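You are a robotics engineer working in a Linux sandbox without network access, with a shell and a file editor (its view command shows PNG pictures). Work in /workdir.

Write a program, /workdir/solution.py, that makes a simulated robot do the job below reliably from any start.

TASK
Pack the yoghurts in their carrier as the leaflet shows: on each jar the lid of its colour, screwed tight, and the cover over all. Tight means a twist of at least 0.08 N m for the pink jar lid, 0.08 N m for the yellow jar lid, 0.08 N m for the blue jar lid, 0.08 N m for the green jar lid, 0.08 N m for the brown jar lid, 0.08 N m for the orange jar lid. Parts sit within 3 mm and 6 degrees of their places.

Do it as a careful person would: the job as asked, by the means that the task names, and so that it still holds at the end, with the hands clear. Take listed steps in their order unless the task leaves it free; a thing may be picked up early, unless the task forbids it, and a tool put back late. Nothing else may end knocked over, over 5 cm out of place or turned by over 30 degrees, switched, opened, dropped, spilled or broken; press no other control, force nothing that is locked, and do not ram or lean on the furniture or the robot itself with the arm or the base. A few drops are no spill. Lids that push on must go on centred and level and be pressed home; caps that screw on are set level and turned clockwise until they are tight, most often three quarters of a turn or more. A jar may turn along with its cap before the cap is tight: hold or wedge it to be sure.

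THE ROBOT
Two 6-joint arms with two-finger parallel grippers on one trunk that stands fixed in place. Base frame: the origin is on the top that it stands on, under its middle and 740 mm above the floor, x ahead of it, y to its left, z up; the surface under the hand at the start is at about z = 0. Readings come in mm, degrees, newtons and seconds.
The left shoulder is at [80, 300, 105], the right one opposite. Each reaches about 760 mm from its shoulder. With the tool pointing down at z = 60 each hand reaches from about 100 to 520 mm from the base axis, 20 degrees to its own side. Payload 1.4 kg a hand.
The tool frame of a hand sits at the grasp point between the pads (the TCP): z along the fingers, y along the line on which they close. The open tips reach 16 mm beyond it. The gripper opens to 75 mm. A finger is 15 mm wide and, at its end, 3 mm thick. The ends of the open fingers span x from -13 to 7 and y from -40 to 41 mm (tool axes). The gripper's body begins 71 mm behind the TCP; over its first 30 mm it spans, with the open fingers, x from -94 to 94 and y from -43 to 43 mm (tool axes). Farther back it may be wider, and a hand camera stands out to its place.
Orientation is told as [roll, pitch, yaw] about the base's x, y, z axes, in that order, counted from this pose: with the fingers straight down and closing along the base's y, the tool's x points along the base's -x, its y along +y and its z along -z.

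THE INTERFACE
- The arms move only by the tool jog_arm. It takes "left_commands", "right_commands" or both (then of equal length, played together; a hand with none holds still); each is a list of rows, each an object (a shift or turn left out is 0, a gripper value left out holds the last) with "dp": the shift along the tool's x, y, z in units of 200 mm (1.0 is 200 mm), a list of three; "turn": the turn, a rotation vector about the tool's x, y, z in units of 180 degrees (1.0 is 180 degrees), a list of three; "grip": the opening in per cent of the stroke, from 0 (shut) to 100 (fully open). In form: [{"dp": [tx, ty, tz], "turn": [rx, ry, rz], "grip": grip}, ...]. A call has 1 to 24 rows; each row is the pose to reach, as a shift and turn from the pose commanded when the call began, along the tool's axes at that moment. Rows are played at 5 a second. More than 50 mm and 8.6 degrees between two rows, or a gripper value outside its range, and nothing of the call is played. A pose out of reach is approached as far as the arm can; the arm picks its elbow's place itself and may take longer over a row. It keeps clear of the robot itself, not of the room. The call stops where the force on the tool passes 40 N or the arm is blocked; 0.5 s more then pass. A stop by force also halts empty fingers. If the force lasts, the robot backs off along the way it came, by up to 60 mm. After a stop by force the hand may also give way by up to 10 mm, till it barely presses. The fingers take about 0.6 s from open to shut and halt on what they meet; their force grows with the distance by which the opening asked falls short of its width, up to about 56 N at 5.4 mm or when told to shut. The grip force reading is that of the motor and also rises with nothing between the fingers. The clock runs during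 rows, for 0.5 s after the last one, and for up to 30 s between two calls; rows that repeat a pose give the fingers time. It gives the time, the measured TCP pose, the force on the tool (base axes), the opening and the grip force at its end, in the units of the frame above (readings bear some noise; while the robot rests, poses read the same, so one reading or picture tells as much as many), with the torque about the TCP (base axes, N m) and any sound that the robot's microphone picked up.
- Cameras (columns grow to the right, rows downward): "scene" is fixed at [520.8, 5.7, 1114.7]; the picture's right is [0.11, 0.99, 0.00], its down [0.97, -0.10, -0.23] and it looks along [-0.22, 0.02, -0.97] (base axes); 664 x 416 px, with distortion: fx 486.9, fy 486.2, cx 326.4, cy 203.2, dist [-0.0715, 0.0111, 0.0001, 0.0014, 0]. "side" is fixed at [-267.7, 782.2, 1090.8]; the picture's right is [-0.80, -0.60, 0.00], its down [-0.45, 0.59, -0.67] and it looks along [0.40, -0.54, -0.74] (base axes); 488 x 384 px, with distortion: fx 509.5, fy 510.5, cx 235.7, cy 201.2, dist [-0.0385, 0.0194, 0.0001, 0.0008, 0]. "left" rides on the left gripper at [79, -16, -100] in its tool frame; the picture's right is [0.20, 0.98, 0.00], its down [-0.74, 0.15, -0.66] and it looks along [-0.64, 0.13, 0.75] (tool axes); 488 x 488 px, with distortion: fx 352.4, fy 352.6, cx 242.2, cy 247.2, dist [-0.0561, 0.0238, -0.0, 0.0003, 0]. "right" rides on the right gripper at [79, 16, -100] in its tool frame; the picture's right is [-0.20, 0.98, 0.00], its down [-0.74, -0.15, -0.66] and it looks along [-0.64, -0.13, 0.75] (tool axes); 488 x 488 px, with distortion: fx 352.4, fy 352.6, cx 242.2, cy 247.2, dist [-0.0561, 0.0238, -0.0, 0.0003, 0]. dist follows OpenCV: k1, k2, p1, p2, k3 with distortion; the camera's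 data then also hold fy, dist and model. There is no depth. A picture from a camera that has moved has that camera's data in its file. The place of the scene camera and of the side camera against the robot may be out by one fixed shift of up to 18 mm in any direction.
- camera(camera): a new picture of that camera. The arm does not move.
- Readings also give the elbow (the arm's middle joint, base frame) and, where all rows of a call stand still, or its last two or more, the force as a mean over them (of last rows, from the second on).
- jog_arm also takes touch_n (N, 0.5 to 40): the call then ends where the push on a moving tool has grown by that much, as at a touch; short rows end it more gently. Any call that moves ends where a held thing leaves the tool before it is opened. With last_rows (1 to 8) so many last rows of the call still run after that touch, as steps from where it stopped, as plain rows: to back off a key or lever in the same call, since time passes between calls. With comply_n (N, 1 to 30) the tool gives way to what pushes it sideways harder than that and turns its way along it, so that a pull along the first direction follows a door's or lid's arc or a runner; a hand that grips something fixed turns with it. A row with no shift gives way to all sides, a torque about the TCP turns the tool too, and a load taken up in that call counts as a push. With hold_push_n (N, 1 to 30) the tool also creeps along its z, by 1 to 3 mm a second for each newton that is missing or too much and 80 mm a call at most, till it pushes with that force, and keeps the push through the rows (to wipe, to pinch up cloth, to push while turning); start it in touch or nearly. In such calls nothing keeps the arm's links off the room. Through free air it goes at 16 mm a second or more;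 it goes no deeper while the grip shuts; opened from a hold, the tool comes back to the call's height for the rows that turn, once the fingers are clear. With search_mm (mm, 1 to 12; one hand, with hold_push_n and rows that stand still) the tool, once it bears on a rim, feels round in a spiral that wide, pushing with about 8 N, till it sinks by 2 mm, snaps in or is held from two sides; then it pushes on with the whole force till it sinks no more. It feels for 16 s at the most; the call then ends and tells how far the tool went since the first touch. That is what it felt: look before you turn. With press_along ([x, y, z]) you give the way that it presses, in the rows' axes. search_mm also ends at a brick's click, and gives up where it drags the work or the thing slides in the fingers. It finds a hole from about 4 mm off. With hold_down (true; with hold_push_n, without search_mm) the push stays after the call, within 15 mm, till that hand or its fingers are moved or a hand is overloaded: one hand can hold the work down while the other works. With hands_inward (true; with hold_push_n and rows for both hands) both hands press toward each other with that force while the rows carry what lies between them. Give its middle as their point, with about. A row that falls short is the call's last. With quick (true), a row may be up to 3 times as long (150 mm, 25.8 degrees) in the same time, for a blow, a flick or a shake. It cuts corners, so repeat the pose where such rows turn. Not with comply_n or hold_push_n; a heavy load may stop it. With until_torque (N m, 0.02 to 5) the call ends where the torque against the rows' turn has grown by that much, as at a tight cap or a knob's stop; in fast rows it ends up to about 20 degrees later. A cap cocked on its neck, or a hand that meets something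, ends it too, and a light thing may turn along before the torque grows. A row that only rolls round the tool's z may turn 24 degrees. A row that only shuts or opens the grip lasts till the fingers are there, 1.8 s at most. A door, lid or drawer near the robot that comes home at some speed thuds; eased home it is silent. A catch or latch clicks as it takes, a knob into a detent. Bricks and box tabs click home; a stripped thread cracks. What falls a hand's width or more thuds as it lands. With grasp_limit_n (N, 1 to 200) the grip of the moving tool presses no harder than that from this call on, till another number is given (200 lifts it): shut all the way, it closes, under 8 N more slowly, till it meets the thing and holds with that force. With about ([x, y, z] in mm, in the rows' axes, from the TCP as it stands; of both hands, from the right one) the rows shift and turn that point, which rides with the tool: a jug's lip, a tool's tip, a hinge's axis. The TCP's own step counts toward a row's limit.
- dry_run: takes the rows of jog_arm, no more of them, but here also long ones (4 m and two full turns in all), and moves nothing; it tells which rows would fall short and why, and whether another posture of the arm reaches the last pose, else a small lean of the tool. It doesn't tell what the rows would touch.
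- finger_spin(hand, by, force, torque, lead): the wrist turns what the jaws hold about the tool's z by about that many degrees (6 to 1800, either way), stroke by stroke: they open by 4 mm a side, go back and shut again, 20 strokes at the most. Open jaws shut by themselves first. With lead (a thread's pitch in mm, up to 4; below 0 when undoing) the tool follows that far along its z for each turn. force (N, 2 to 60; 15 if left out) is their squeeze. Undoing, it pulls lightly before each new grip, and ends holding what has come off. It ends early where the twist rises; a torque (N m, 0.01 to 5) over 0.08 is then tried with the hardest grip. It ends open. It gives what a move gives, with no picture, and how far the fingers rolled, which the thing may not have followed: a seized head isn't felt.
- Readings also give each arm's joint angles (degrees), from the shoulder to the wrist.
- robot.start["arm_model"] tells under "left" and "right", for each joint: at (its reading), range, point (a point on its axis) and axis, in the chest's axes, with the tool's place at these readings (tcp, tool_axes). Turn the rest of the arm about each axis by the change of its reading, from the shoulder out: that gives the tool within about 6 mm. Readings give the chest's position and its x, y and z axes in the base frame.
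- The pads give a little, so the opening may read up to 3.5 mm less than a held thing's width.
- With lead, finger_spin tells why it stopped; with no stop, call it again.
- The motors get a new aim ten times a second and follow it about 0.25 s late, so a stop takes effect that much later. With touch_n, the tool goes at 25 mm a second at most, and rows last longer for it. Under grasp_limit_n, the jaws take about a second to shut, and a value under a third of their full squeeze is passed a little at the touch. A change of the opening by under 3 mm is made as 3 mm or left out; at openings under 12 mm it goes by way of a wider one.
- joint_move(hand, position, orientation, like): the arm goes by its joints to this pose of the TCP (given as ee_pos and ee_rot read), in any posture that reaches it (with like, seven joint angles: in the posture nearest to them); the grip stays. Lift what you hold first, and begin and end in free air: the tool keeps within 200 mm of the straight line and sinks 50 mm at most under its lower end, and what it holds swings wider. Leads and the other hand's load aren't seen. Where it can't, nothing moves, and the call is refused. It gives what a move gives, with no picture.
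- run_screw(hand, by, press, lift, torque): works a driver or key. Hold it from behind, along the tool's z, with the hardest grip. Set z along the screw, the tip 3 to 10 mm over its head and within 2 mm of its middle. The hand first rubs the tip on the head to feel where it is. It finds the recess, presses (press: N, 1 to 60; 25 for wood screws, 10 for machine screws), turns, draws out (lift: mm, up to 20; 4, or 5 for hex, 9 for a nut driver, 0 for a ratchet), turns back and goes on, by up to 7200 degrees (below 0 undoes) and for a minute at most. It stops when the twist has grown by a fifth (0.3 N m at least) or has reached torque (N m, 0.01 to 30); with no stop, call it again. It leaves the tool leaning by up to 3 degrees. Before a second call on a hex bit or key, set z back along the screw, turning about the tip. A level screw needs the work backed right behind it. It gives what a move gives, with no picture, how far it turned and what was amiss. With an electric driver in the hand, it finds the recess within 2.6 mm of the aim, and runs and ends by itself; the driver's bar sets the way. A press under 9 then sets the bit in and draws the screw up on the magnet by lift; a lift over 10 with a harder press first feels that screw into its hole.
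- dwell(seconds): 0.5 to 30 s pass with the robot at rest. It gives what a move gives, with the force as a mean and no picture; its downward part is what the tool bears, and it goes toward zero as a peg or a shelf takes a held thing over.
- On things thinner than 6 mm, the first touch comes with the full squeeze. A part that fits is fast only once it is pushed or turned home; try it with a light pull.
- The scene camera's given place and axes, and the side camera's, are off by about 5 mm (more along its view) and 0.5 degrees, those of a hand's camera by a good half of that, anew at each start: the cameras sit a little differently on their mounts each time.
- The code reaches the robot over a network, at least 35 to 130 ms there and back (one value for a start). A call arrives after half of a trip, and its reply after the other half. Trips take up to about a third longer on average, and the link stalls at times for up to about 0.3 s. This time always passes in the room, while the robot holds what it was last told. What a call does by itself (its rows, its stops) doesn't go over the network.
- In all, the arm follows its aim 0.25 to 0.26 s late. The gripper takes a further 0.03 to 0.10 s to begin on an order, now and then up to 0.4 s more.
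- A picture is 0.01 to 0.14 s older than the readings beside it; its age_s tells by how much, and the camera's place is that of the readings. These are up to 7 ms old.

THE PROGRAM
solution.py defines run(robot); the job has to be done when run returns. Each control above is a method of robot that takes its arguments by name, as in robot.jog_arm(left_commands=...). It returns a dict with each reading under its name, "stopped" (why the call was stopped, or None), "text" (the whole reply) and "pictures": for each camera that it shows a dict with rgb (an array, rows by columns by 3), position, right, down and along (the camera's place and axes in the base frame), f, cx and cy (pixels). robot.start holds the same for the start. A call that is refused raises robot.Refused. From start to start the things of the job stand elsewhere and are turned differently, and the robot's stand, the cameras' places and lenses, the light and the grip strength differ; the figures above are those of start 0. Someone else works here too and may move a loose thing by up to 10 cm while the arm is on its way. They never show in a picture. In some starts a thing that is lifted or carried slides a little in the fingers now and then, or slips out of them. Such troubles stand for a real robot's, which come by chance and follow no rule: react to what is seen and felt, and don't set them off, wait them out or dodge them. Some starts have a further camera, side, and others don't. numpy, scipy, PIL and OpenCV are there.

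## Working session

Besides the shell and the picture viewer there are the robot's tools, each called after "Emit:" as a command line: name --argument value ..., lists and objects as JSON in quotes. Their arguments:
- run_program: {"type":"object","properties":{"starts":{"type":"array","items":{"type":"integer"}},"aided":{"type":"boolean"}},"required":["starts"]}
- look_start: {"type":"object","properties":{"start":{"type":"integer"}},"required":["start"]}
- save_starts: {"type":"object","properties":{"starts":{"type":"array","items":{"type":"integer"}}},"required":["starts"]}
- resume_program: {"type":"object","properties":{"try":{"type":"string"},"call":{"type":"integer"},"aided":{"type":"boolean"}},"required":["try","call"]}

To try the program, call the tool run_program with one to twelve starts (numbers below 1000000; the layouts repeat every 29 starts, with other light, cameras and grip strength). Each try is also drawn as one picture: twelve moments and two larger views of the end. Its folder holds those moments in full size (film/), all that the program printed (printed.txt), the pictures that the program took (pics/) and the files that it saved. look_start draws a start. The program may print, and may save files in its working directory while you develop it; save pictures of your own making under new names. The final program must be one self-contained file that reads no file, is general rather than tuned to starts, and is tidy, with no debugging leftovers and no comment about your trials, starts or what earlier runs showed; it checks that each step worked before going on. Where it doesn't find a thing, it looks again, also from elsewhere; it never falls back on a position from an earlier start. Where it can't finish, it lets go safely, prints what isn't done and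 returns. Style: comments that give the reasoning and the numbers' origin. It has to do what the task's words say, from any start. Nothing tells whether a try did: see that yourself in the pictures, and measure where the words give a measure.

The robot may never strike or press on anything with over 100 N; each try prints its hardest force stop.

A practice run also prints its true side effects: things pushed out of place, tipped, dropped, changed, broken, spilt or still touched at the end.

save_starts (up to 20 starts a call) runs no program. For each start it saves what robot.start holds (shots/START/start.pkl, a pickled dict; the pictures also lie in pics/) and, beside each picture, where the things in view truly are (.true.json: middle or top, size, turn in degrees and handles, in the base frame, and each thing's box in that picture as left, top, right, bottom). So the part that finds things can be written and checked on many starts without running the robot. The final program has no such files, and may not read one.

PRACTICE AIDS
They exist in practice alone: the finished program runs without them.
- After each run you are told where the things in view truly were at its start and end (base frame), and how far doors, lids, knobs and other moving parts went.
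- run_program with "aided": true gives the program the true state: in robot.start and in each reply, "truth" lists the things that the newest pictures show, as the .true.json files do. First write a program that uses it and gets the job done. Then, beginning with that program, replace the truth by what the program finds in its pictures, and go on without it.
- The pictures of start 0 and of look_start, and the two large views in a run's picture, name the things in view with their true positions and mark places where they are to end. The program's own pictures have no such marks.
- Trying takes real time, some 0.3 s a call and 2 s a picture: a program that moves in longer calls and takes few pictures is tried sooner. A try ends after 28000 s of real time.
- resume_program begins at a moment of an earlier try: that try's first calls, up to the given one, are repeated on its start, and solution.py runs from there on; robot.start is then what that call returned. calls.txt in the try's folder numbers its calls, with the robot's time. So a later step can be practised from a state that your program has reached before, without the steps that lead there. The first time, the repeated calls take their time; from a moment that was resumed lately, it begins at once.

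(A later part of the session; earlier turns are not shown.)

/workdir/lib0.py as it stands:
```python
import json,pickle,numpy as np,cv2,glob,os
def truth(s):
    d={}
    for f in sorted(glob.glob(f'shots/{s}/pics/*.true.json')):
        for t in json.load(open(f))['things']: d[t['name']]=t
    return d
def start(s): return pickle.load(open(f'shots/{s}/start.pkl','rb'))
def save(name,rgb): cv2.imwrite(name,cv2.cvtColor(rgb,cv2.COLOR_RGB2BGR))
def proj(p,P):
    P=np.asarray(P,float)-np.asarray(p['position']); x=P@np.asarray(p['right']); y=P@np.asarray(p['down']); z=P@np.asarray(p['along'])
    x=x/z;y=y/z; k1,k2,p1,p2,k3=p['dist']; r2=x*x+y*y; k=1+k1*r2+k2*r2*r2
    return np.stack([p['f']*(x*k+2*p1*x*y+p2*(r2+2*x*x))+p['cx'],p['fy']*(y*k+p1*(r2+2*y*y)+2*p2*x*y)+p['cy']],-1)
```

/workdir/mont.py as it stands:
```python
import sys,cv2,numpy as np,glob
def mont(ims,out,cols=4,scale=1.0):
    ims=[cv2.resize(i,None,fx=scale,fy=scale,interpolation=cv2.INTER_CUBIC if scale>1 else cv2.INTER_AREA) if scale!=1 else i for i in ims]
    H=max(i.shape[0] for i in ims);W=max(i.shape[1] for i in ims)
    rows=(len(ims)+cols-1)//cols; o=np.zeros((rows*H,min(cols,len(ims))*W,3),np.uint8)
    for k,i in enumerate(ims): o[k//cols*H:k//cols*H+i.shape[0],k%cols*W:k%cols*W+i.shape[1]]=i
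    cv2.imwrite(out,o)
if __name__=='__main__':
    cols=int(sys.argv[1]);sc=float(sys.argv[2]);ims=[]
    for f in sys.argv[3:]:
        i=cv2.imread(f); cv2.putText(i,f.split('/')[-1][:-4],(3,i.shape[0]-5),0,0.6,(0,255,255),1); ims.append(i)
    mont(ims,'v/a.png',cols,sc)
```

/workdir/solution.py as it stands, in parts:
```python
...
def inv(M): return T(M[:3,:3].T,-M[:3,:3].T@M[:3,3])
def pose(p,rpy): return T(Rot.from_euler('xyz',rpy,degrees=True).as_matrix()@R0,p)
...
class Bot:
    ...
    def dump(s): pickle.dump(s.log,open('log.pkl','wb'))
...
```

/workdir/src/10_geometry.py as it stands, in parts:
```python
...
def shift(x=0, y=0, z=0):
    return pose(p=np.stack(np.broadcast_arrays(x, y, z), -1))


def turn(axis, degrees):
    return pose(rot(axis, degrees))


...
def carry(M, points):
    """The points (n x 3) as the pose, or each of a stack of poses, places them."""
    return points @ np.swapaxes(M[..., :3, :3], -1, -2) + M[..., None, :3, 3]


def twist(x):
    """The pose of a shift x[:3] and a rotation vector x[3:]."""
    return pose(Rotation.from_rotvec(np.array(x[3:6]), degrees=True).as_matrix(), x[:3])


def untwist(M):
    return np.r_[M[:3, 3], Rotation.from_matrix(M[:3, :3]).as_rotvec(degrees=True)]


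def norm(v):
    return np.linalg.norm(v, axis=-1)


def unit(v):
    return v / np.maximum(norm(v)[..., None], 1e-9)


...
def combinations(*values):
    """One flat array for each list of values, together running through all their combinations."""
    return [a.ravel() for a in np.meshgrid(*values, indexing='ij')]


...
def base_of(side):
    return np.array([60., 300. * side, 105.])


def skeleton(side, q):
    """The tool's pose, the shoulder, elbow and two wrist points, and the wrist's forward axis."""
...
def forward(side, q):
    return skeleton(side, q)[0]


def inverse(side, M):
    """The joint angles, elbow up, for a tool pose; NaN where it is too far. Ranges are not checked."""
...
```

View /workdir/v/a.png

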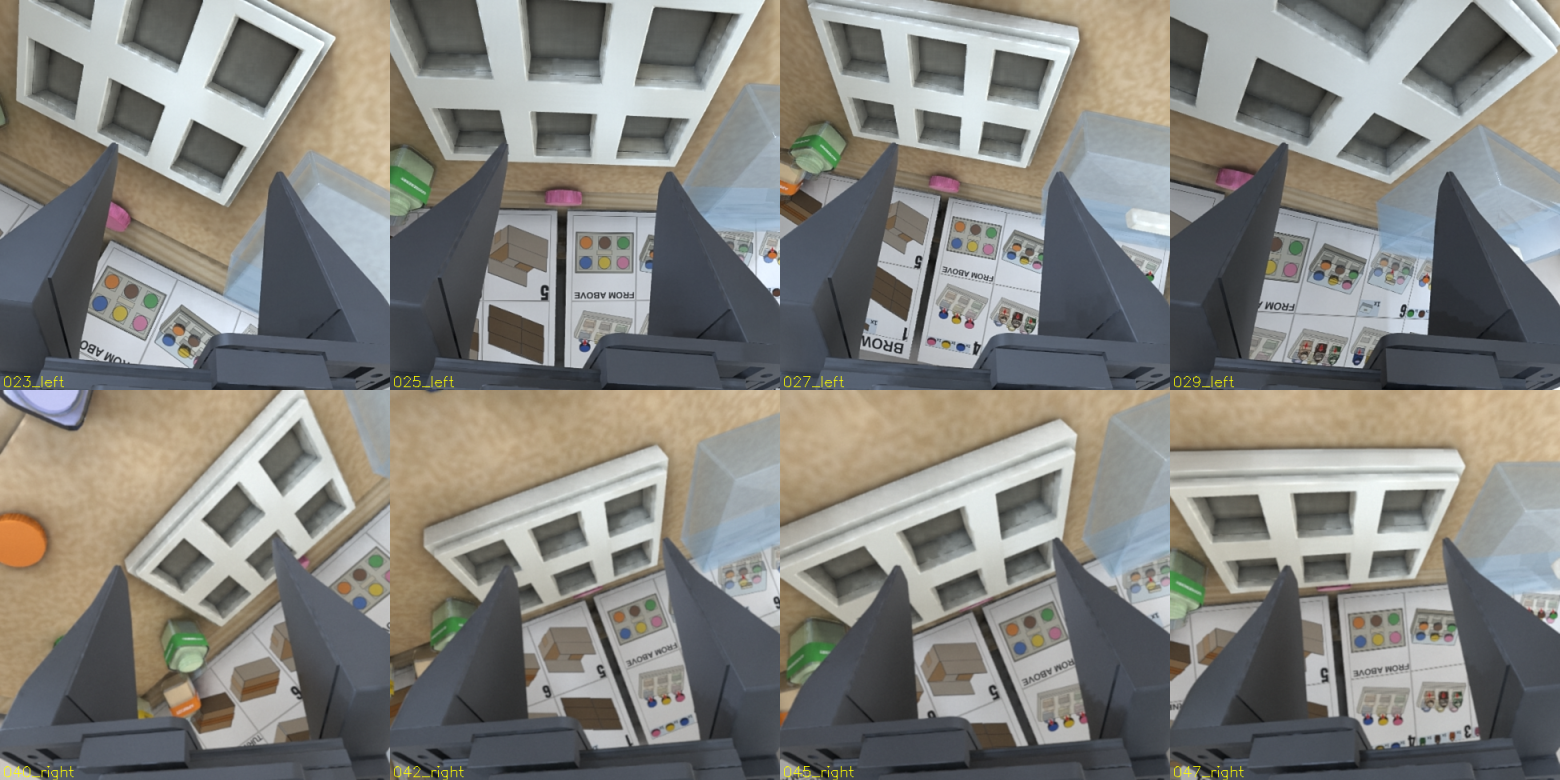

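```bash
cd /workdir && cat > src/20_room.py <<'E'


# ---------------------------------------------------------------- shapes and clearances

class Prism:
    """A box whose upright edges are rounded: jars, lids, carrier, cover and arm links all have this form."""

    def __init__(self, at, half, radius=0.):
        self.at, self.half, self.radius = at, np.asarray(half, float), radius

    def distance(self, points):
        local = abs((points - self.at[:3, 3]) @ self.at[:3, :3]) - self.half
        x, y, z = local[..., 0] + self.radius, local[..., 1] + self.radius, local[..., 2]
        across = np.hypot(np.maximum(x, 0), np.maximum(y, 0)) + np.minimum(np.maximum(x, y), 0) - self.radius
        return np.hypot(np.maximum(across, 0), np.maximum(z, 0)) + np.minimum(np.maximum(across, z), 0)

    def bounds(self):
        reach = abs(self.at[:3, :3]) @ (self.half - [self.radius, self.radius, 0])
        reach += self.radius * np.hypot(self.at[:3, 0], self.at[:3, 1])
        return self.at[:3, 3] - reach, self.at[:3, 3] + reach


def block(low, high):
    low, high = np.asarray(low, float), np.asarray(high, float)
    return Prism(pose(p=(low + high) / 2), (high - low) / 2)


def rod(a, b, radius):
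    z = unit(b - a)
    x = unit(np.cross(z, np.eye(3)[np.argmin(abs(z))]))
    return Prism(pose(np.c_[x, np.cross(z, x), z], (a + b) / 2), (radius, radius, norm(b - a) / 2 + radius), radius)


AMPLE = 30.                                     # a gap wider than this is of no further interest


def gaps(balls, prisms):
    """The gap between each ball (x, y, z, radius) and the nearest prism."""
    flat = balls.reshape(-1, 4)
    x, y, z, radius = np.ascontiguousarray(flat.T)
    reach, gap = radius + AMPLE, np.full(len(flat), AMPLE)
    under = z - reach
    for prism in prisms:
        low, high = prism.bounds()
        near = np.flatnonzero(under < high[2])
        for values, axis in (y, 1), (x, 0), (z, 2):
            v, r = values[near], reach[near]
            near = near[(v + r > low[axis]) & (v - r < high[axis])]
        gap[near] = np.minimum(gap[near], prism.distance(flat[near, :3]) - radius[near])
    return gap.reshape(balls.shape[:-1])


# A finger's cross sections in the tool frame, measured in hand-camera pictures: z, least x, thickness. The other
# edge runs straight at x = 7.
FINGER = np.array([[16, -4, 2.5], [14, -5, 3], [0, -18, 8], [-22, -36, 14.5], [-42, -55, 19.5], [-58, -88, 26]])
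FINGER_EDGE = 7.
FULL_OPENING = 75.


def hand_balls(side, opening):
    """Balls that cover the hand, in the tool frame. The first ten are the finger tips."""
    balls = []
    for z, count in (14, 2), (6, 3), (-5, 3), (-19, 3), (-35, 4), (-53, 4):
        least, thickness = (np.interp(-z, -FINGER[:, 0], FINGER[:, k]) for k in (1, 2))
        r = max(thickness / 2, 2)
        balls += [(x, sign * (opening / 2 + r), z, r)
                  for x in np.linspace(least + r, FINGER_EDGE - r, count) for sign in (-1, 1)]
    balls += [(x, y, -83, 16) for x in (-81, -56, -31, -5) for y in (-30, 0, 30)]         # the fingers' rail
    balls += [(-44, 0, z, 34) for z in (-115, -150, -185)]                                # gripper and roll motors
    balls += [(95, -18 * side, -113, 20), (60, -12 * side, -122, 14), (20, -6 * side, -122, 14)]    # camera, stalk
    return np.array(balls, float)


TIPS = slice(0, 10)


def place_balls(M, balls):
    centres = carry(M, balls[:, :3])
    return np.concatenate([centres, np.broadcast_to(balls[:, 3:], centres.shape[:-1] + (1,))], -1)


def link_balls(side, q):
    """Balls that cover the arm from the elbow to the wrist motors, with some millimetres to spare."""
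    _, _, elbow, wrist, hub, ahead = skeleton(side, q)
    centres = [hub + 45 * ahead, hub + 80 * ahead] + [elbow + t * (wrist - elbow) for t in (0, .25, .5, .75, 1)]
    centres = np.stack(centres, -2)
    return np.concatenate([centres, np.broadcast_to([[36.]] * 2 + [[48.]] * 5, centres.shape[:-1] + (1,))], -1)


# The things of the job. Each pose lies in the middle of the thing's bounding box, z up when it stands upright.
JAR_HALF, JAR_CORNER = np.array([25., 25., 37.5]), 7.
LID_RADIUS, LID_HALF = 24., 8.
CARRIER_HALF = np.array([118., 82., 18.])
COVER_HALF = np.array([116., 80., 44.])
BOARD_HALF = np.array([170., 400., 6.])
SHAPES = {'jar': (JAR_HALF, JAR_CORNER), 'lid': ((LID_RADIUS, LID_RADIUS, LID_HALF), LID_RADIUS),
          'carrier': (CARRIER_HALF, 0), 'cover': (COVER_HALF, 0)}


class Thing:
    def __init__(self, kind, colour=None):
        self.kind, self.colour = kind, colour
        self.name = f'{colour} {kind}' if colour else kind
        self.at = None                          # its pose, while that is known and no hand holds it

    def prisms(self):
        return [Prism(self.at, *SHAPES[self.kind])]


class Room:
    """What the arms must keep clear of."""

    def __init__(self):
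        self.things, self.arms = [], []
        self.board = None
        self.wall_y, self.leaflet_x = -450., 540.

    def floors(self):
        table = block((-500, -900, -300), (1200, 900, 0))
        if self.board is None:                  # before the first look, anything of a jar's height may be anywhere
            return [table, block((100, -900, 0), (1200, 900, 100))]
        return [table, Prism(self.board, BOARD_HALF)]

    def fixtures(self):
        """The wall on the right, the leaflets that lean back by 36 degrees, the shelf over them, the camera mast."""
        leaflets = Prism(shift(self.leaflet_x) @ turn(1, 36) @ shift(100, 0, 200), (100, 900, 200))
        return [block((-500, -900, 0), (1200, self.wall_y, 1500)), leaflets,
                block((self.leaflet_x - 10, -900, 375), (1200, 900, 450)), block((-300, -55, 0), (55, 55, 1500))]

    def obstacles(self, arm, ignore=()):
        prisms = self.fixtures()
        prisms += [p for thing in self.things if thing.at is not None and thing not in ignore for p in thing.prisms()]
        return prisms + [p for other in self.arms if other is not arm for p in other.prisms()]

    def clearance(self, arm, q, opening, load=None, ignore=(), grasping=False):
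        """The narrowest gap round the arm and its load at each row of joint angles; negative if out of range.

        When grasping, the tips have to come close to the floor, so that this gap counts fourfold."""
        q = np.asarray(q, float)
        flat = q.reshape(-1, 6)
        result = np.full(len(flat), -AMPLE)
        hand = hand_balls(arm.side, opening)
        balls = hand if load is None else np.r_[hand, load]
        obstacles, allowed = self.obstacles(arm, ignore), np.flatnonzero(arm.slack(flat) > 0)
        for part in np.array_split(allowed, 1 + len(allowed) // 4000) if len(allowed) else ():
            tool, shoulder, elbow = skeleton(arm.side, flat[part])[:3]
            placed = place_balls(tool, balls)
            floor = gaps(placed, self.floors())
            if grasping:
                floor[:, TIPS] *= 4
            upper = unit(elbow - shoulder)[:, None]
            offset = placed[..., :3] - shoulder[:, None]
            along = np.clip((offset * upper).sum(-1, keepdims=True), 0, UPPER_ARM)
            own = norm(offset - along * upper) - placed[..., 3] - 42
            gap = np.minimum(np.minimum(floor, own), gaps(placed, obstacles + arm.pedestal())).min(1)
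            result[part] = np.minimum(gap, gaps(link_balls(arm.side, flat[part]), obstacles + self.floors()).min(1))
        return result.reshape(q.shape[:-1])


def crowding(gap, wanted):
    """A cost that grows as a gap gets narrower than wanted."""
    return np.maximum(1 - gap / wanted, 0) ** 2


def route(room, arm, goal, opening, load=None, ignore=()):
    """Corners of a path in joint space from where the arm is to the goal, or None.

    The arm sags and swings by up to a centimetre, so the path keeps that far from everything, except near an end
    that is itself closer."""
    start = arm.clamp(arm.q)
    ends = room.clearance(arm, np.array([start, goal]), opening, load, ignore)

    def costs(paths):
        lengths = norm(np.diff(paths, axis=1) * [8, 7, 6, 4, 3, 2])          # about the mm that each degree sweeps
        steps = np.linspace(0, 1, int(np.clip(lengths.max() / 22, 4, 36)))
        q = (paths[:, :-1, None] + steps[:, None] * np.diff(paths, axis=1)[:, :, None]).reshape(len(paths), -1, 6)
        gone = ((np.cumsum(lengths, 1) - lengths)[..., None] + steps * lengths[..., None]).reshape(len(paths), -1)
        total = lengths.sum(1)
        needed = np.minimum(12, np.minimum(ends[0] - 3 + .1 * gone, ends[1] - 3 + .1 * (total[:, None] - gone)))
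        gap = room.clearance(arm, q, opening, load, ignore)
        cost = total + 3 * (crowding(gap, 25) * np.repeat(lengths, len(steps), 1)).sum(1) / len(steps)
        return np.where((gap >= needed).all(1), cost, np.inf)

    def raised(q, degrees):                     # leaning the upper arm back lifts the hand and tips it outward
        return q + np.outer(degrees, [0, -1, 0, .5, 0, 0])

    first, second = combinations([0, 6, 14, 26], [0, 6, 14, 26])
    corners = np.stack([raised(start, first), raised(goal, second)], 1)
    random = np.random.default_rng(0)
    for spread in 0, 1, 1, 2, 2, 3, 3:
        if spread:
            mix = random.uniform(0, .5, (60, 2, 1)) ** 2
            corners = np.stack([start, goal]) + mix * np.stack([goal - start, start - goal])
            corners += spread * random.normal([0, -8, -2, 4, 0, 0], [5, 6, 8, 8, 8, 12], (60, 2, 6))
        paths = np.concatenate([np.tile(start, (len(corners), 1, 1)), arm.clamp(corners),
                                np.tile(goal, (len(corners), 1, 1))], 1)
        cost = costs(paths)
        if np.isfinite(cost.min()):
            return paths[np.argmin(cost)]
    return None
E
cat > src/30_arm.py <<'E'


# ---------------------------------------------------------------- driving an arm

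class Trouble(Exception):
    """A step did not go as planned."""


class Link:
    """The robot and its latest readings."""

    def __init__(self, robot):
        self.robot, self.readings = robot, dict(robot.start)

    def call(self, control, **arguments):
        try:
            reply = getattr(self.robot, control)(**arguments)
        except self.robot.Refused as refusal:
            raise Trouble(f'{control} was refused: {refusal}')
        self.readings.update(reply)
        return reply


class Arm:
    """One arm. Its true joint angles q are the read ones plus offsets that are found by looking at the carrier."""

    def __init__(self, link, name):
        self.link, self.name, self.side = link, name, 1 if name == 'left' else -1
        self.offsets = np.zeros(6)
        self.mount = np.zeros(6)                # how the camera truly sits, against its told place in the tool frame
        self.aim = self.read_pose()             # the pose commanded last; rows count from it
        self.aim_known = False
        self.opening = FULL_OPENING

    def reading(self, key):
        return self.link.readings[f'{self.name}_{key}']

    def read_pose(self):
        return pose(Rotation.from_euler('xyz', self.reading('ee_rot'), degrees=True).as_matrix() @ DOWN,
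                    self.reading('ee_pos'))

    @property
    def q(self):
        return inverse(self.side, self.read_pose()) + self.offsets

    @property
    def tool(self):
        return forward(self.side, self.q)

    @property
    def width(self):
        return self.reading('gripper_width')

    def solve(self, M):
        return inverse(self.side, M)

    def limits(self):
        """The ranges, less two degrees, as both the readings and the true angles have to keep to them."""
        low, high = JOINT_MIN + np.maximum(self.offsets, 0) + 2, JOINT_MAX + np.minimum(self.offsets, 0) - 2
        low[2] = FOREARM_BEND + 16              # a nearly straight elbow could tip over
        return low, high

    def clamp(self, q):
        low, high = self.limits()
        return np.clip(q, low + .1, high - .1)

    def slack(self, q):
        """Degrees left to the nearest end of a range; negative where there is no solution."""
        low, high = self.limits()
        return np.nan_to_num(np.minimum(q - low, high - q).min(-1), nan=-1)

    def pedestal(self):
        x, y, _ = base_of(self.side)
        return [Prism(shift(x, y, 70), (48, 48, 70), 48), block((x - 38, y - 102, 0), (x + 38, y + 102, 12))]

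    def prisms(self):
        tool, shoulder, elbow, wrist, hub, ahead = skeleton(self.side, self.q)
        return self.pedestal() + [rod(shoulder, elbow, 45), rod(elbow, wrist, 45), rod(hub, hub + 75 * ahead, 38),
                                  Prism(tool @ shift(5, 0, -105), (105, 60, 125), 30)]

    def play(self, q, opening=None, **options):
        """Plays rows given as true joint angles; an opening may be given for all or for each."""
        targets = forward(self.side, np.reshape(q, (-1, 6)) - self.offsets)
        openings = None if opening is None else np.broadcast_to(opening, len(targets))
        for part in np.array_split(np.arange(len(targets)), -(-len(targets) // 24)):
            rows = []
            for k in part:
                step = untwist(inv(self.aim) @ targets[k])
                rows.append({'dp': (step[:3] / 200).tolist(), 'turn': (step[3:] / 180).tolist()})
                if openings is not None:
                    rows[-1]['grip'] = float(np.clip(100 * openings[k] / FULL_OPENING, 0, 100))
            reply = self.link.call('jog_arm', **{f'{self.name}_commands': rows}, **options)
            self.aim = targets[part[-1]]
            if openings is not None:
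                self.opening = openings[part[-1]]
            if reply['stopped']:
                self.aim, self.aim_known = self.read_pose(), False
                return reply['stopped']
        return None

    @property
    def q_aim(self):
        return inverse(self.side, self.aim) + self.offsets

    def rows_along(self, corners, step):
        """Rows along a path in joint space, within a row's limits, starting and ending gently."""
        fine = np.concatenate([np.linspace(a, b, 40) for a, b in zip(corners[:-1], corners[1:])])
        tools = forward(self.side, fine)
        moves = inv(tools[:-1]) @ tools[1:]
        turns = np.degrees(np.arccos(np.clip((np.trace(moves, axis1=1, axis2=2) - 2) / 2, -1, 1)))
        gone = np.r_[0, np.cumsum(np.maximum(norm(moves[:, :3, 3]) / step, turns / 7.5) + 1e-9)]
        count = int(np.ceil(gone[-1]))
        shares = np.cumsum([.5] + [1] * (count - 1) + [.5])
        return np.stack([np.interp(shares / shares[-1] * gone[-1], gone, joint) for joint in fine.T], 1)

    def follow(self, corners, step=40., **options):
        stopped = self.play(self.rows_along([self.q_aim, *corners], step), **options)
        if stopped:
            raise Trouble(f'the {self.name} arm was stopped: {stopped}')

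    def straight(self, M, step=20., **options):
        """Moves the tool along a straight line to a pose."""
        start = forward(self.side, self.q_aim)
        way = untwist(inv(start) @ M)
        q = self.solve(np.array([start @ twist(way * t) for t in np.linspace(0, 1, 7)[1:]]))
        if np.isnan(q).any():
            raise Trouble(f'a straight move is out of the {self.name} arm\'s reach')
        self.follow(self.clamp(q), step, **options)

    def find_aim(self):
        """Rows count from the commanded pose, which no reading tells after a stop. In free air a move by the
        joints, which takes an absolute pose, makes it known again."""
        if not self.aim_known:
            here = self.read_pose()
            angles = Rotation.from_matrix(here[:3, :3] @ DOWN).as_euler('xyz', degrees=True)
            try:
                self.link.call('joint_move', hand=self.name, position=here[:3, 3].tolist(), orientation=angles.tolist())
            except Trouble:
                return
            self.aim, self.aim_known = here, True
E
cat > src/40_view.py <<'E'


# ---------------------------------------------------------------- pictures

def told_eye(side):
    """The told pose of a hand camera in the tool frame (x right, y down, z along its view)."""
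    return twist((78.6, -16.2, -99., -34.33, -27.98, 74.72) if side > 0 else (78.6, 16.3, -99.4, -29.49, -36.2, 96.87))


class View:
    """One picture of a hand camera."""

    def __init__(self, arm, picture):
        self.arm, self.opening = arm, arm.width
        self.rgb = picture['rgb']
        self.focal = np.array([picture['f'], picture.get('fy', picture['f'])])
        self.centre = np.array([picture['cx'], picture['cy']])
        self.distortion = np.asarray(picture.get('dist', np.zeros(5)), float)
        told = pose(np.c_[picture['right'], picture['down'], picture['along']], picture['position'])
        self.q_read = inverse(arm.side, told @ inv(told_eye(arm.side)))

    @property
    def eye(self):
        return twist(self.arm.mount) @ told_eye(self.arm.side)

    @property
    def at(self):
        return forward(self.arm.side, self.q_read + self.arm.offsets) @ self.eye

    def pixels(self, points):
        """Where points given in the camera's frame show in the picture."""
        xy = points[..., :2] / np.maximum(points[..., 2:], 1)
        x, y = xy[..., 0], xy[..., 1]
        k1, k2, p1, p2 = self.distortion[:4]
        r2 = np.minimum(x * x + y * y, 2)       # beyond the picture's corners the polynomial means nothing
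        k = 1 + k1 * r2 + k2 * r2 * r2
        bent = np.stack([x * k + 2 * p1 * x * y + p2 * (r2 + 2 * x * x),
                         y * k + p1 * (r2 + 2 * y * y) + 2 * p2 * x * y], -1)
        return bent * self.focal + self.centre

    def project(self, points):
        at = self.at
        return self.pixels((points - at[:3, 3]) @ at[:3, :3])


def sweet_poses(arm, target, distances):
    """Tool poses from which the camera sees the target in the part of its picture that the fingers leave free.

    Returned with each one's bearing from the arm's plane, slant from the vertical, spin and distance."""
    target = np.asarray(target, float)
    outward = target - base_of(arm.side)
    bearing, slant, spin, distance = combinations(np.arange(-180, 180, 20), (0, 12, 24, 36, 48, 60),
                                                  np.arange(-180, 180, 30), distances)
    ray = rot(2, np.degrees(np.arctan2(outward[1], outward[0])) + bearing) @ rot(1, -slant)
    R = ray @ rot(2, spin) @ DOWN @ rot(1, 21)  # that part lies 21 degrees off the tool's z
    camera = target + distance[:, None] * ray[..., 2]
    return pose(R, camera - R @ told_eye(arm.side)[:3, 3]), bearing, slant, spin, distance
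E
cat > build.sh <<'E'
#!/bin/bash
# usage: build.sh            -> the plain program;  build.sh dev/a.py dev/b.py -> with practice hooks appended
cd /workdir; cat src/*.py "$@" > solution.py; python3 -m py_compile solution.py && wc -l solution.py
E
chmod +x build.sh
cat > dev/rec.py <<'E'


# ---- practice hooks
import builtins, pickle, time, traceback, os
np.set_printoptions(precision=2, suppress=True, linewidth=220)
_REC = []
def print(*a):
    open('log.txt', 'a').write(' '.join(str(x) for x in a) + '\n')
_call = Link.call
def _rec_call(self, control, **kw):
    t0 = time.time()
    try: reply = _call(self, control, **kw)
    except Trouble as e:
        _REC.append(dict(control=control, kw=kw, refused=str(e))); raise
    d = {k: v for k, v in reply.items() if k not in ('pictures', 'arm_model')}
    pics = {c: dict(p, rgb=cv2.imencode('.png', p['rgb'])[1]) for c, p in (reply.get('pictures') or {}).items()}
    arms = getattr(self, 'arms', [])
    _REC.append(dict(control=control, kw=kw, reply=d, pics=pics, real=time.time() - t0, tag=getattr(self, 'tag', ''),
                     cal={a.name: np.r_[a.offsets, a.mount] for a in arms}, aim={a.name: a.aim for a in arms}))
    for t in reply.get('truth') or []: self.truth[t['name']] = t
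    return reply
Link.call = _rec_call
_init = Link.__init__
def _rec_init(self, robot):
    _init(self, robot); self.truth = {t['name']: t for t in robot.start.get('truth') or []}; self.arms = []
    _REC.append(dict(control='start', kw={}, reply={k: v for k, v in robot.start.items() if k not in ('pictures', 'arm_model')},
                     pics={c: dict(p, rgb=cv2.imencode('.png', p['rgb'])[1]) for c, p in (robot.start.get('pictures') or {}).items()}))
Link.__init__ = _rec_init
_ainit = Arm.__init__
def _rec_ainit(self, link, name):
    _ainit(self, link, name); link.arms.append(self)
Arm.__init__ = _rec_ainit
def _dump(): pickle.dump(_REC, open('rec.pkl', 'wb'))
E
cat > dev/collect.py <<'E'


def run(robot):
    try: collect(robot)
    except Exception: print(traceback.format_exc())
    _dump()
PARK = {1: np.array([20., -45, 110, 70, 0, 0]), -1: np.array([0., -45, 110, 70, 0, 0])}
def collect(robot):
    t0 = time.time()
    link = Link(robot); room = Room(); room.arms = L, R = [Arm(link, 'left'), Arm(link, 'right')]
    def go(arm, q):
        path = route(room, arm, q, 75)
        if path is None: print('no route', arm.name, q); return False
        arm.follow(path[1:]); return True
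    def look(arm, target, dists, wish, tag):
        M, bearing, slant, spin, dist = sweet_poses(arm, target, dists)
        q = arm.solve(M); gap = room.clearance(arm, q, 75)
        cost = wish(q, bearing, slant, spin, dist) + 3 * crowding(gap, 30) + crowding(arm.slack(q), 8)
        cost = np.where(gap > 12, cost, np.inf)
        for k in np.argsort(cost)[:3]:
            if np.isfinite(cost[k]) and go(arm, q[k]):
                link.tag = tag; link.call('camera', camera=arm.name); print(tag, arm.name, target, bearing[k], slant[k], spin[k], dist[k], q[k], gap[k]); return
        print('no look', tag, arm.name, target)
    for a in L, R:
        a.follow([a.q + [0, -14, 0, 0, 0, 0]]); a.find_aim(); a.follow([PARK[a.side]])
    link.tag = 'parked'; link.call('camera', camera='scene')
    c = np.array(link.truth['yoghurt carrier']['centre']) + [0, 0, 18]
    for a in L, R:
        s = a.side
        pts = [(150, 390), (330, 380), (510, 370), (510, 180), (330, 190), (130, 200), (150, 0)] if s > 0 else [(150, -170), (220, -360), (400, -370), (550, -340), (550, -160), (360, -180), (550, 10)]
        for p in pts:
            look(a, np.r_[p, 20.], (280, 330, 380), lambda q, b, sl, sp, d: (sl / 30) ** 2 + ((d - 340) / 80) ** 2 + (norm(q - a.q) / 120) ** 2, 'survey')
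        for wl, wr, wd in (0, 0, 300), (0, 85, 250), (25, 30, 230), (0, 0, 190), (-25, -30, 230), (0, -85, 250):
            look(a, c, (190, 220, 250, 300), lambda q, b, sl, sp, d: (sl / 35) ** 2 + ((d - wd) / 50) ** 2 + ((q[:, 4] - wl) / 12) ** 2 + ((q[:, 5] - wr) / 30) ** 2, 'carrier')
        go(a, PARK[s])
    room.board = shift(372, 26, 6)
    rng = np.random.default_rng(int(abs(c[0] * 1000 + link.readings['left_ee_pos'][2] * 10)))
    for name, t in link.truth.items():
        if 'board' in name or 'leaflet' in name: continue
        th = Thing('cover' if 'cover' in name else 'carrier' if 'carrier' in name else 'lid' if 'lid' in name else 'jar'); th.at = pose(rot(2, t['yaw']), t['centre']); th.t = t
        room.things.append(th)
        if t['tilt'] > 5 and th.kind == 'jar': th.prisms = lambda t=t: [Prism(shift(*t['centre']), (45, 45, 48), 45)]
    room.leaflet_x = 555
    for a in L, R:
        for th in room.things:
            p = th.at[:3, 3]
            if (p[1] > 0) != (a.side > 0) or th.kind == 'carrier': continue
            if th.kind == 'lid' and rng.random() < (.3 if th.t['tilt'] > 5 else .7): continue
            for k in range(2 if th.t['tilt'] > 5 and th.kind == 'jar' or th.kind == 'cover' else 1):
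                wb, ws = rng.uniform(-70, 70), rng.uniform(20, 45); dd = (230, 280) if th.kind == 'cover' else (180, 210)
                look(a, p, dd, lambda q, b, sl, sp, d: ((sl - ws) / 15) ** 2 + ((b - wb) / 30) ** 2 + (norm(q - a.q) / 150) ** 2, th.t['name'])
        look(a, base_of(-a.side) * [1, 1, .6], (380,), lambda q, b, sl, sp, d: (norm(q - a.q) / 150) ** 2, 'base')
        go(a, PARK[a.side])
    print('real', time.time() - t0, 'cpu', time.process_time())
E
./build.sh dev/rec.py dev/collect.py
cat > t1.py <<'E'
import glob
for f in sorted(glob.glob('src/*.py')): exec(open(f).read())
np.set_printoptions(precision=1,suppress=True,linewidth=200)
for q in ([20., -45, 110, 70, 0, 0],[0,-60,130,60,0,0],[0,-50,120,75,0,0]):
    print([x if x.ndim==1 else x[:3,2:].T for x in skeleton(1,np.array(q))])
E
python3 t1.py
```

```text
616 solution.py
[array([[  0.7,   0.2,  -0.7],
       [218.6, 357.7, 248.6]]), array([ 78.8, 306.8, 105. ]), array([-96.6, 243. , 291.7]), array([ 88.2, 310.3, 449.6]), array([137.4, 328.2, 397.3]), array([0.7, 0.2, 0.7])]
[array([[  0.8,   0. ,  -0.6],
       [216.9, 300. , 189. ]]), array([ 80., 300., 105.]), array([-148.6,  300. ,  237. ]), array([ 61.1, 300. , 377.2]), array([117.8, 300. , 329.6]), array([0.6, 0. , 0.8])]
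[array([[  0.6,   0. ,  -0.8],
       [189.3, 300. , 192.8]]), array([ 80., 300., 105.]), array([-122.2,  300. ,  274.7]), array([ 87.5, 300. , 414.9]), array([129.9, 300. , 354.3]), array([0.8, 0. , 0.6])]
```

```bash
cd /workdir && sed -i 's/^PARK = .*/PARK = {1: np.array([20., -55, 118, 75, 0, 0]), -1: np.array([0., -55, 118, 75, 0, 0])}/' dev/collect.py && ./build.sh dev/rec.py dev/collect.py
```

```text
616 solution.py
```

Emit:
run_program --starts '[15,19,23]' --aided true

```text
start 15: the program ran to its end; ended at 143 s after 92 calls; force stops 0; side effects: none; picture: runs/011_start15/film.png
truly, at the start (base frame, mm): yoghurt carrier middle [364.0, 28.0, 30.0], turned -90.0 degrees; pink yoghurt jar middle [143.0, 365.0, 25.0], turned 26.0 degrees; yellow yoghurt jar middle [588.0, -82.0, 45.0], turned 62.0 degrees; blue yoghurt jar middle [160.0, 139.0, 38.0], turned 50.0 degrees; green yoghurt jar middle [517.0, -357.0, 50.0], turned -64.0 degrees; brown yoghurt jar middle [170.0, 256.0, 42.0], turned 49.0 degrees; orange yoghurt jar middle [585.0, -213.0, 39.0], turned -172.0 degrees; carrier cover middle [446.0, 300.0, 56.0], turned -90.0 degrees; pink jar lid middle [345.0, -152.0, 20.0], turned 4.0 degrees; yellow jar lid middle [198.0, -219.0, 18.0], turned -172.0 degrees; blue jar lid middle [188.0, 24.0, 15.0], turned 122.0 degrees; green jar lid middle [403.0, -255.0, 20.0], turned 42.0 degrees; brown jar lid middle [386.0, -368.0, 20.0], turned -121.0 degrees; orange jar lid middle [284.0, -358.0, 20.0], turned -176.0 degrees; jar board middle [374.0, 28.0, 6.0], turned -90.0 degrees; yoghurt leaflet middle [695.0, 249.0, 133.0], turned -93.0 degrees
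truly, at the end (base frame, mm): yoghurt carrier middle [364.0, 28.0, 30.0], turned -90.0 degrees; pink yoghurt jar middle [143.0, 365.0, 25.0], turned 26.0 degrees; yellow yoghurt jar middle [588.0, -82.0, 45.0], turned 62.0 degrees; blue yoghurt jar middle [160.0, 139.0, 38.0], turned 50.0 degrees; green yoghurt jar middle [517.0, -357.0, 50.0], turned -64.0 degrees; brown yoghurt jar middle [170.0, 256.0, 42.0], turned 49.0 degrees; orange yoghurt jar middle [585.0, -213.0, 39.0], turned -172.0 degrees; carrier cover middle [446.0, 300.0, 56.0], turned -90.0 degrees; pink jar lid middle [345.0, -152.0, 20.0], turned 4.0 degrees; yellow jar lid middle [198.0, -219.0, 18.0], turned -172.0 degrees; blue jar lid middle [188.0, 24.0, 15.0], turned 122.0 degrees; green jar lid middle [403.0, -255.0, 20.0], turned 42.0 degrees; brown jar lid middle [386.0, -368.0, 20.0], turned -121.0 degrees; orange jar lid middle [284.0, -358.0, 20.0], turned -176.0 degrees; jar board middle [374.0, 28.0, 6.0], turned -90.0 degrees

start 19: the program ran to its end; ended at 127 s after 86 calls; force stops 0; side effects: none; picture: runs/011_start19/film.png
truly, at the start (base frame, mm): yoghurt carrier middle [352.0, 24.0, 30.0], turned -91.0 degrees; pink yoghurt jar middle [139.0, 260.0, 25.0], turned 10.0 degrees; yellow yoghurt jar middle [583.0, -315.0, 38.0], turned -92.0 degrees; blue yoghurt jar middle [157.0, -12.0, 42.0], turned 152.0 degrees; green yoghurt jar middle [427.0, -364.0, 50.0], turned -71.0 degrees; brown yoghurt jar middle [271.0, 235.0, 50.0], turned -65.0 degrees; orange yoghurt jar middle [509.0, 8.0, 50.0], turned -139.0 degrees; carrier cover middle [438.0, 294.0, 56.0], turned -91.0 degrees; pink jar lid middle [328.0, -338.0, 20.0], turned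 164.0 degrees; yellow jar lid middle [162.0, -252.0, 14.0], turned 148.0 degrees; blue jar lid middle [215.0, -387.0, 16.0], turned 121.0 degrees; green jar lid middle [478.0, -103.0, 20.0], turned -58.0 degrees; brown jar lid middle [443.0, -241.0, 20.0], turned -50.0 degrees; orange jar lid middle [185.0, 105.0, 17.0], turned -82.0 degrees; yoghurt leaflet middle [692.0, 252.0, 133.0], turned -90.0 degrees; jar board middle [362.0, 24.0, 6.0], turned -91.0 degrees
truly, at the end (base frame, mm): yoghurt carrier middle [352.0, 24.0, 30.0], turned -91.0 degrees; pink yoghurt jar middle [139.0, 260.0, 25.0], turned 10.0 degrees; yellow yoghurt jar middle [583.0, -315.0, 38.0], turned -92.0 degrees; blue yoghurt jar middle [157.0, -12.0, 42.0], turned 152.0 degrees; green yoghurt jar middle [427.0, -364.0, 50.0], turned -71.0 degrees; brown yoghurt jar middle [271.0, 235.0, 50.0], turned -65.0 degrees; orange yoghurt jar middle [509.0, 8.0, 50.0], turned -139.0 degrees; carrier cover middle [438.0, 294.0, 56.0], turned -91.0 degrees; pink jar lid middle [328.0, -338.0, 20.0], turned 164.0 degrees; yellow jar lid middle [162.0, -252.0, 14.0], turned 148.0 degrees; blue jar lid middle [215.0, -387.0, 16.0], turned 121.0 degrees; green jar lid middle [478.0, -103.0, 20.0], turned -58.0 degrees; brown jar lid middle [443.0, -241.0, 20.0], turned -50.0 degrees; orange jar lid middle [185.0, 105.0, 17.0], turned -82.0 degrees; jar board middle [362.0, 24.0, 6.0], turned -91.0 degrees

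start 23: the program ran to its end; ended at 135 s after 92 calls; force stops 0; side effects: none; picture: runs/011_start23/film.png
truly, at the start (base frame, mm): yoghurt carrier middle [311.0, 36.0, 30.0], turned 0.0 degrees; pink yoghurt jar middle [188.0, 352.0, 50.0], turned -33.0 degrees; yellow yoghurt jar middle [322.0, -453.0, 43.0], turned 82.0 degrees; blue yoghurt jar middle [107.0, 151.0, 38.0], turned -162.0 degrees; green yoghurt jar middle [517.0, -305.0, 44.0], turned 57.0 degrees; brown yoghurt jar middle [246.0, 211.0, 50.0], turned -2.0 degrees; orange yoghurt jar middle [539.0, 7.0, 41.0], turned -8.0 degrees; carrier cover middle [392.0, 248.0, 56.0], turned -90.0 degrees; pink jar lid middle [334.0, -291.0, 20.0], turned -176.0 degrees; yellow jar lid middle [164.0, -114.0, 20.0], turned -168.0 degrees; blue jar lid middle [135.0, -38.0, 15.0], turned -12.0 degrees; green jar lid middle [403.0, -271.0, 20.0], turned 179.0 degrees; brown jar lid middle [498.0, -113.0, 18.0], turned 18.0 degrees; orange jar lid middle [108.0, 65.0, 8.0], turned -49.0 degrees; carton leaflet middle [651.0, -242.0, 133.0], turned -90.0 degrees; yoghurt leaflet middle [651.0, 194.0, 133.0], turned -90.0 degrees
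truly, at the end (base frame, mm): yoghurt carrier middle [311.0, 36.0, 30.0], turned 0.0 degrees; pink yoghurt jar middle [188.0, 352.0, 50.0], turned -33.0 degrees; yellow yoghurt jar middle [322.0, -453.0, 43.0], turned 82.0 degrees; blue yoghurt jar middle [107.0, 151.0, 38.0], turned -162.0 degrees; green yoghurt jar middle [517.0, -305.0, 44.0], turned 57.0 degrees; brown yoghurt jar middle [246.0, 211.0, 50.0], turned -2.0 degrees; orange yoghurt jar middle [539.0, 7.0, 41.0], turned -8.0 degrees; carrier cover middle [392.0, 248.0, 56.0], turned -90.0 degrees; pink jar lid middle [334.0, -291.0, 20.0], turned -176.0 degrees; yellow jar lid middle [164.0, -114.0, 20.0], turned -168.0 degrees; blue jar lid middle [135.0, -38.0, 15.0], turned -12.0 degrees; green jar lid middle [403.0, -271.0, 20.0], turned 179.0 degrees; brown jar lid middle [498.0, -113.0, 18.0], turned 18.0 degrees; orange jar lid middle [108.0, 65.0, 8.0], turned -49.0 degrees; jar board middle [322.0, -24.0, 6.0], turned -90.0 degrees
```

```bash
cd /workdir; ls runs; cat runs/*_start15/log.txt | cut -c1-150
```

```text
003_start0
004_start0
004_start16
005_start16
006_start16
007_start16
008_start16
009_start1
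010_start1
011_start15
011_start19
011_start23
no look survey left [150. 390.  20.]
survey left [330. 380.  20.] -20 12 -120 330 [ -16.47  -31.37  114.32   78.71   22.67 -108.78] 30.0
survey left [510. 370.  20.] 20 12 -150 330 [ -15.35   12.14   81.05   71.53   28.38 -108.56] 30.0
survey left [510. 180.  20.] 0 12 -120 330 [ -35.63   17.51   71.45   75.98   24.89 -100.7 ] 30.0
survey left [330. 190.  20.] -40 12 -90 330 [ -45.84  -23.42  106.77   79.21   16.82 -106.7 ] 30.0
no look survey left [130. 200.  20.]
survey left [150.   0.  20.] -20 24 -120 380 [-107.72  -44.9   116.55   78.42   25.84 -108.61] 30.0
carrier left [364.  28.  48.] 0 36 0 300 [-39.03  13.37  67.76  83.89  -0.72  -2.69] 30.0
carrier left [364.  28.  48.] 60 24 30 250 [-35.72  11.24  81.61  75.52  -1.6   81.88] 30.0
carrier left [364.  28.  48.] 40 48 -30 250 [-59.82  21.62  71.59  79.74  30.48  30.49] 30.0
carrier left [364.  28.  48.] 0 36 0 220 [-39.38  20.41  73.82  70.79  -0.63  -2.36] 30.0
carrier left [364.  28.  48.] -20 36 30 250 [-26.61  24.75  65.31  81.46 -18.54  -7.1 ] 26.448768123307673
carrier left [364.  28.  48.] -60 24 -30 250 [-47.2   19.13  69.97  79.25   1.45 -82.59] 30.0
no look survey right [ 150. -170.   20.]
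survey right [ 220. -360.   20.] 20 36 30 280 [ -2.72 -43.3  121.2   84.13  -9.66  30.41] 30.0
survey right [ 400. -370.   20.] 0 12 120 330 [ 18.48  -5.37  96.69  78.09 -26.99  90.49] 30.0
survey right [ 550. -340.   20.] 20 24 90 330 [ 10.27   7.88  85.55  60.9  -18.87  94.89] 30.0
survey right [ 550. -160.   20.] 0 12 120 330 [ 34.42  28.39  56.09  79.48 -24.29 103.05] 25.423983787924072
survey right [ 360. -180.   20.] -20 12 150 330 [ 59.64 -10.64 103.76  79.28 -31.11  93.14] 30.0
survey right [550.  10.  20.] 0 24 120 330 [ 50.59  23.03  73.16  55.58 -27.72 104.84] 30.0
carrier right [364.  28.  48.] 0 48 0 300 [44.1   1.14 88.62 63.27  1.4   2.74] 30.0
carrier right [364.  28.  48.] 60 24 30 220 [53.42 29.78 61.08 77.52 -1.63 81.74] 30.0
carrier right [364.  28.  48.] 40 48 0 220 [37.51 23.52 72.57 65.66 20.25 46.38] 25.582294336818535
carrier right [364.  28.  48.] 0 36 0 220 [44.95 30.95 58.48 75.58  0.58  2.15] 30.0
carrier right [364.  28.  48.] -40 48 0 220 [ 53.6   17.31  81.16  62.18 -19.2  -43.13] 25.58229433681838
carrier right [364.  28.  48.] -60 24 -30 250 [ 41.72  20.63  69.57  78.16   1.47 -82.51] 30.0
pink yoghurt jar left [143. 365.  25.] 40 36 -30 210 [ 10.13 -30.45 128.12  85.65  20.07  41.8 ] 20.701591907442115
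pink yoghurt jar left [143. 365.  25.] -40 36 30 210 [ 74.39 -24.29 127.17  83.43 -19.36 -50.68] 28.59234132208863
blue yoghurt jar left [160. 139.  38.] -60 48 0 210 [-33.66 -20.89 120.92  77.17 -26.87 -83.82] 30.0
brown yoghurt jar left [170. 256.  42.] -20 36 0 210 [ -9.26 -40.55 126.96  80.86  -8.   -31.65] 12.770353699424348
brown yoghurt jar left [170. 256.  42.] 40 24 0 210 [ -7.56 -30.27 122.97  84.6    1.3   25.73] 26.617824559365246
carrier cover left [446. 300.  56.] 0 36 60 280 [ 26.67  -0.68  96.93  69.32 -27.3   31.05] 30.0
carrier cover left [446. 300.  56.] -60 36 -150 280 [ 46.27   0.85 117.43  66.91 -54.89 104.68] 30.0
base left [  60. -300.   63.] -20 48 120 380 [-53.72  18.23  89.82  50.45 -58.11  67.23] 30.0
yellow yoghurt jar right [588. -82.  45.] -40 36 -60 210 [ 16.94  25.31  82.48  41.64   1.55 -89.14] 30.0
yellow yoghurt jar right [588. -82.  45.] 0 36 -120 210 [   5.61   20.6   110.47    7.47   29.86 -108.54] 18.31358064442887
green yoghurt jar right [ 517. -357.   50.] -40 48 -60 210 [ -9.72  -7.53 126.57  20.58  -5.85 -87.38] 30.0
orange yoghurt jar right [ 585. -213.   39.] -40 48 -60 210 [  7.33   8.72 112.74  18.21  -6.19 -87.79] 27.391096124866394
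orange yoghurt jar right [ 585. -213.   39.] 20 48 60 210 [ 19.09  17.07  97.25  26.38 -11.69  66.65] 24.19717165565088
yellow jar lid right [ 198. -219.   18.] -40 24 30 180 [ 35.26  -8.85 121.86  70.39 -11.24 -17.36] 30.0
green jar lid right [ 403. -255.   20.] 20 36 0 210 [ 3.5   9.07 96.42 60.76  6.04 23.24] 30.0
orange jar lid right [ 284. -358.   20.] -60 24 120 180 [ 18.17  23.75 103.3   76.23 -31.89  16.6 ] 30.0
base right [ 60. 300.  63.] 20 60 0 380 [72.43 14.32 70.08 62.91 22.57 30.88] 30.0
real 161.46802139282227 cpu 4.934883667
```

```bash
cd /workdir; grep real runs/011_*/log.txt; python3 mont.py 6 0.55 $(ls runs/011_start15/pics/*_{left,right}.png | sort | tail -n +3 | head -42)
```

```text
runs/011_start15/log.txt:real 161.46802139282227 cpu 4.934883667
runs/011_start19/log.txt:real 153.22285270690918 cpu 4.61704399
runs/011_start23/log.txt:real 157.80546593666077 cpu 4.54956891
```

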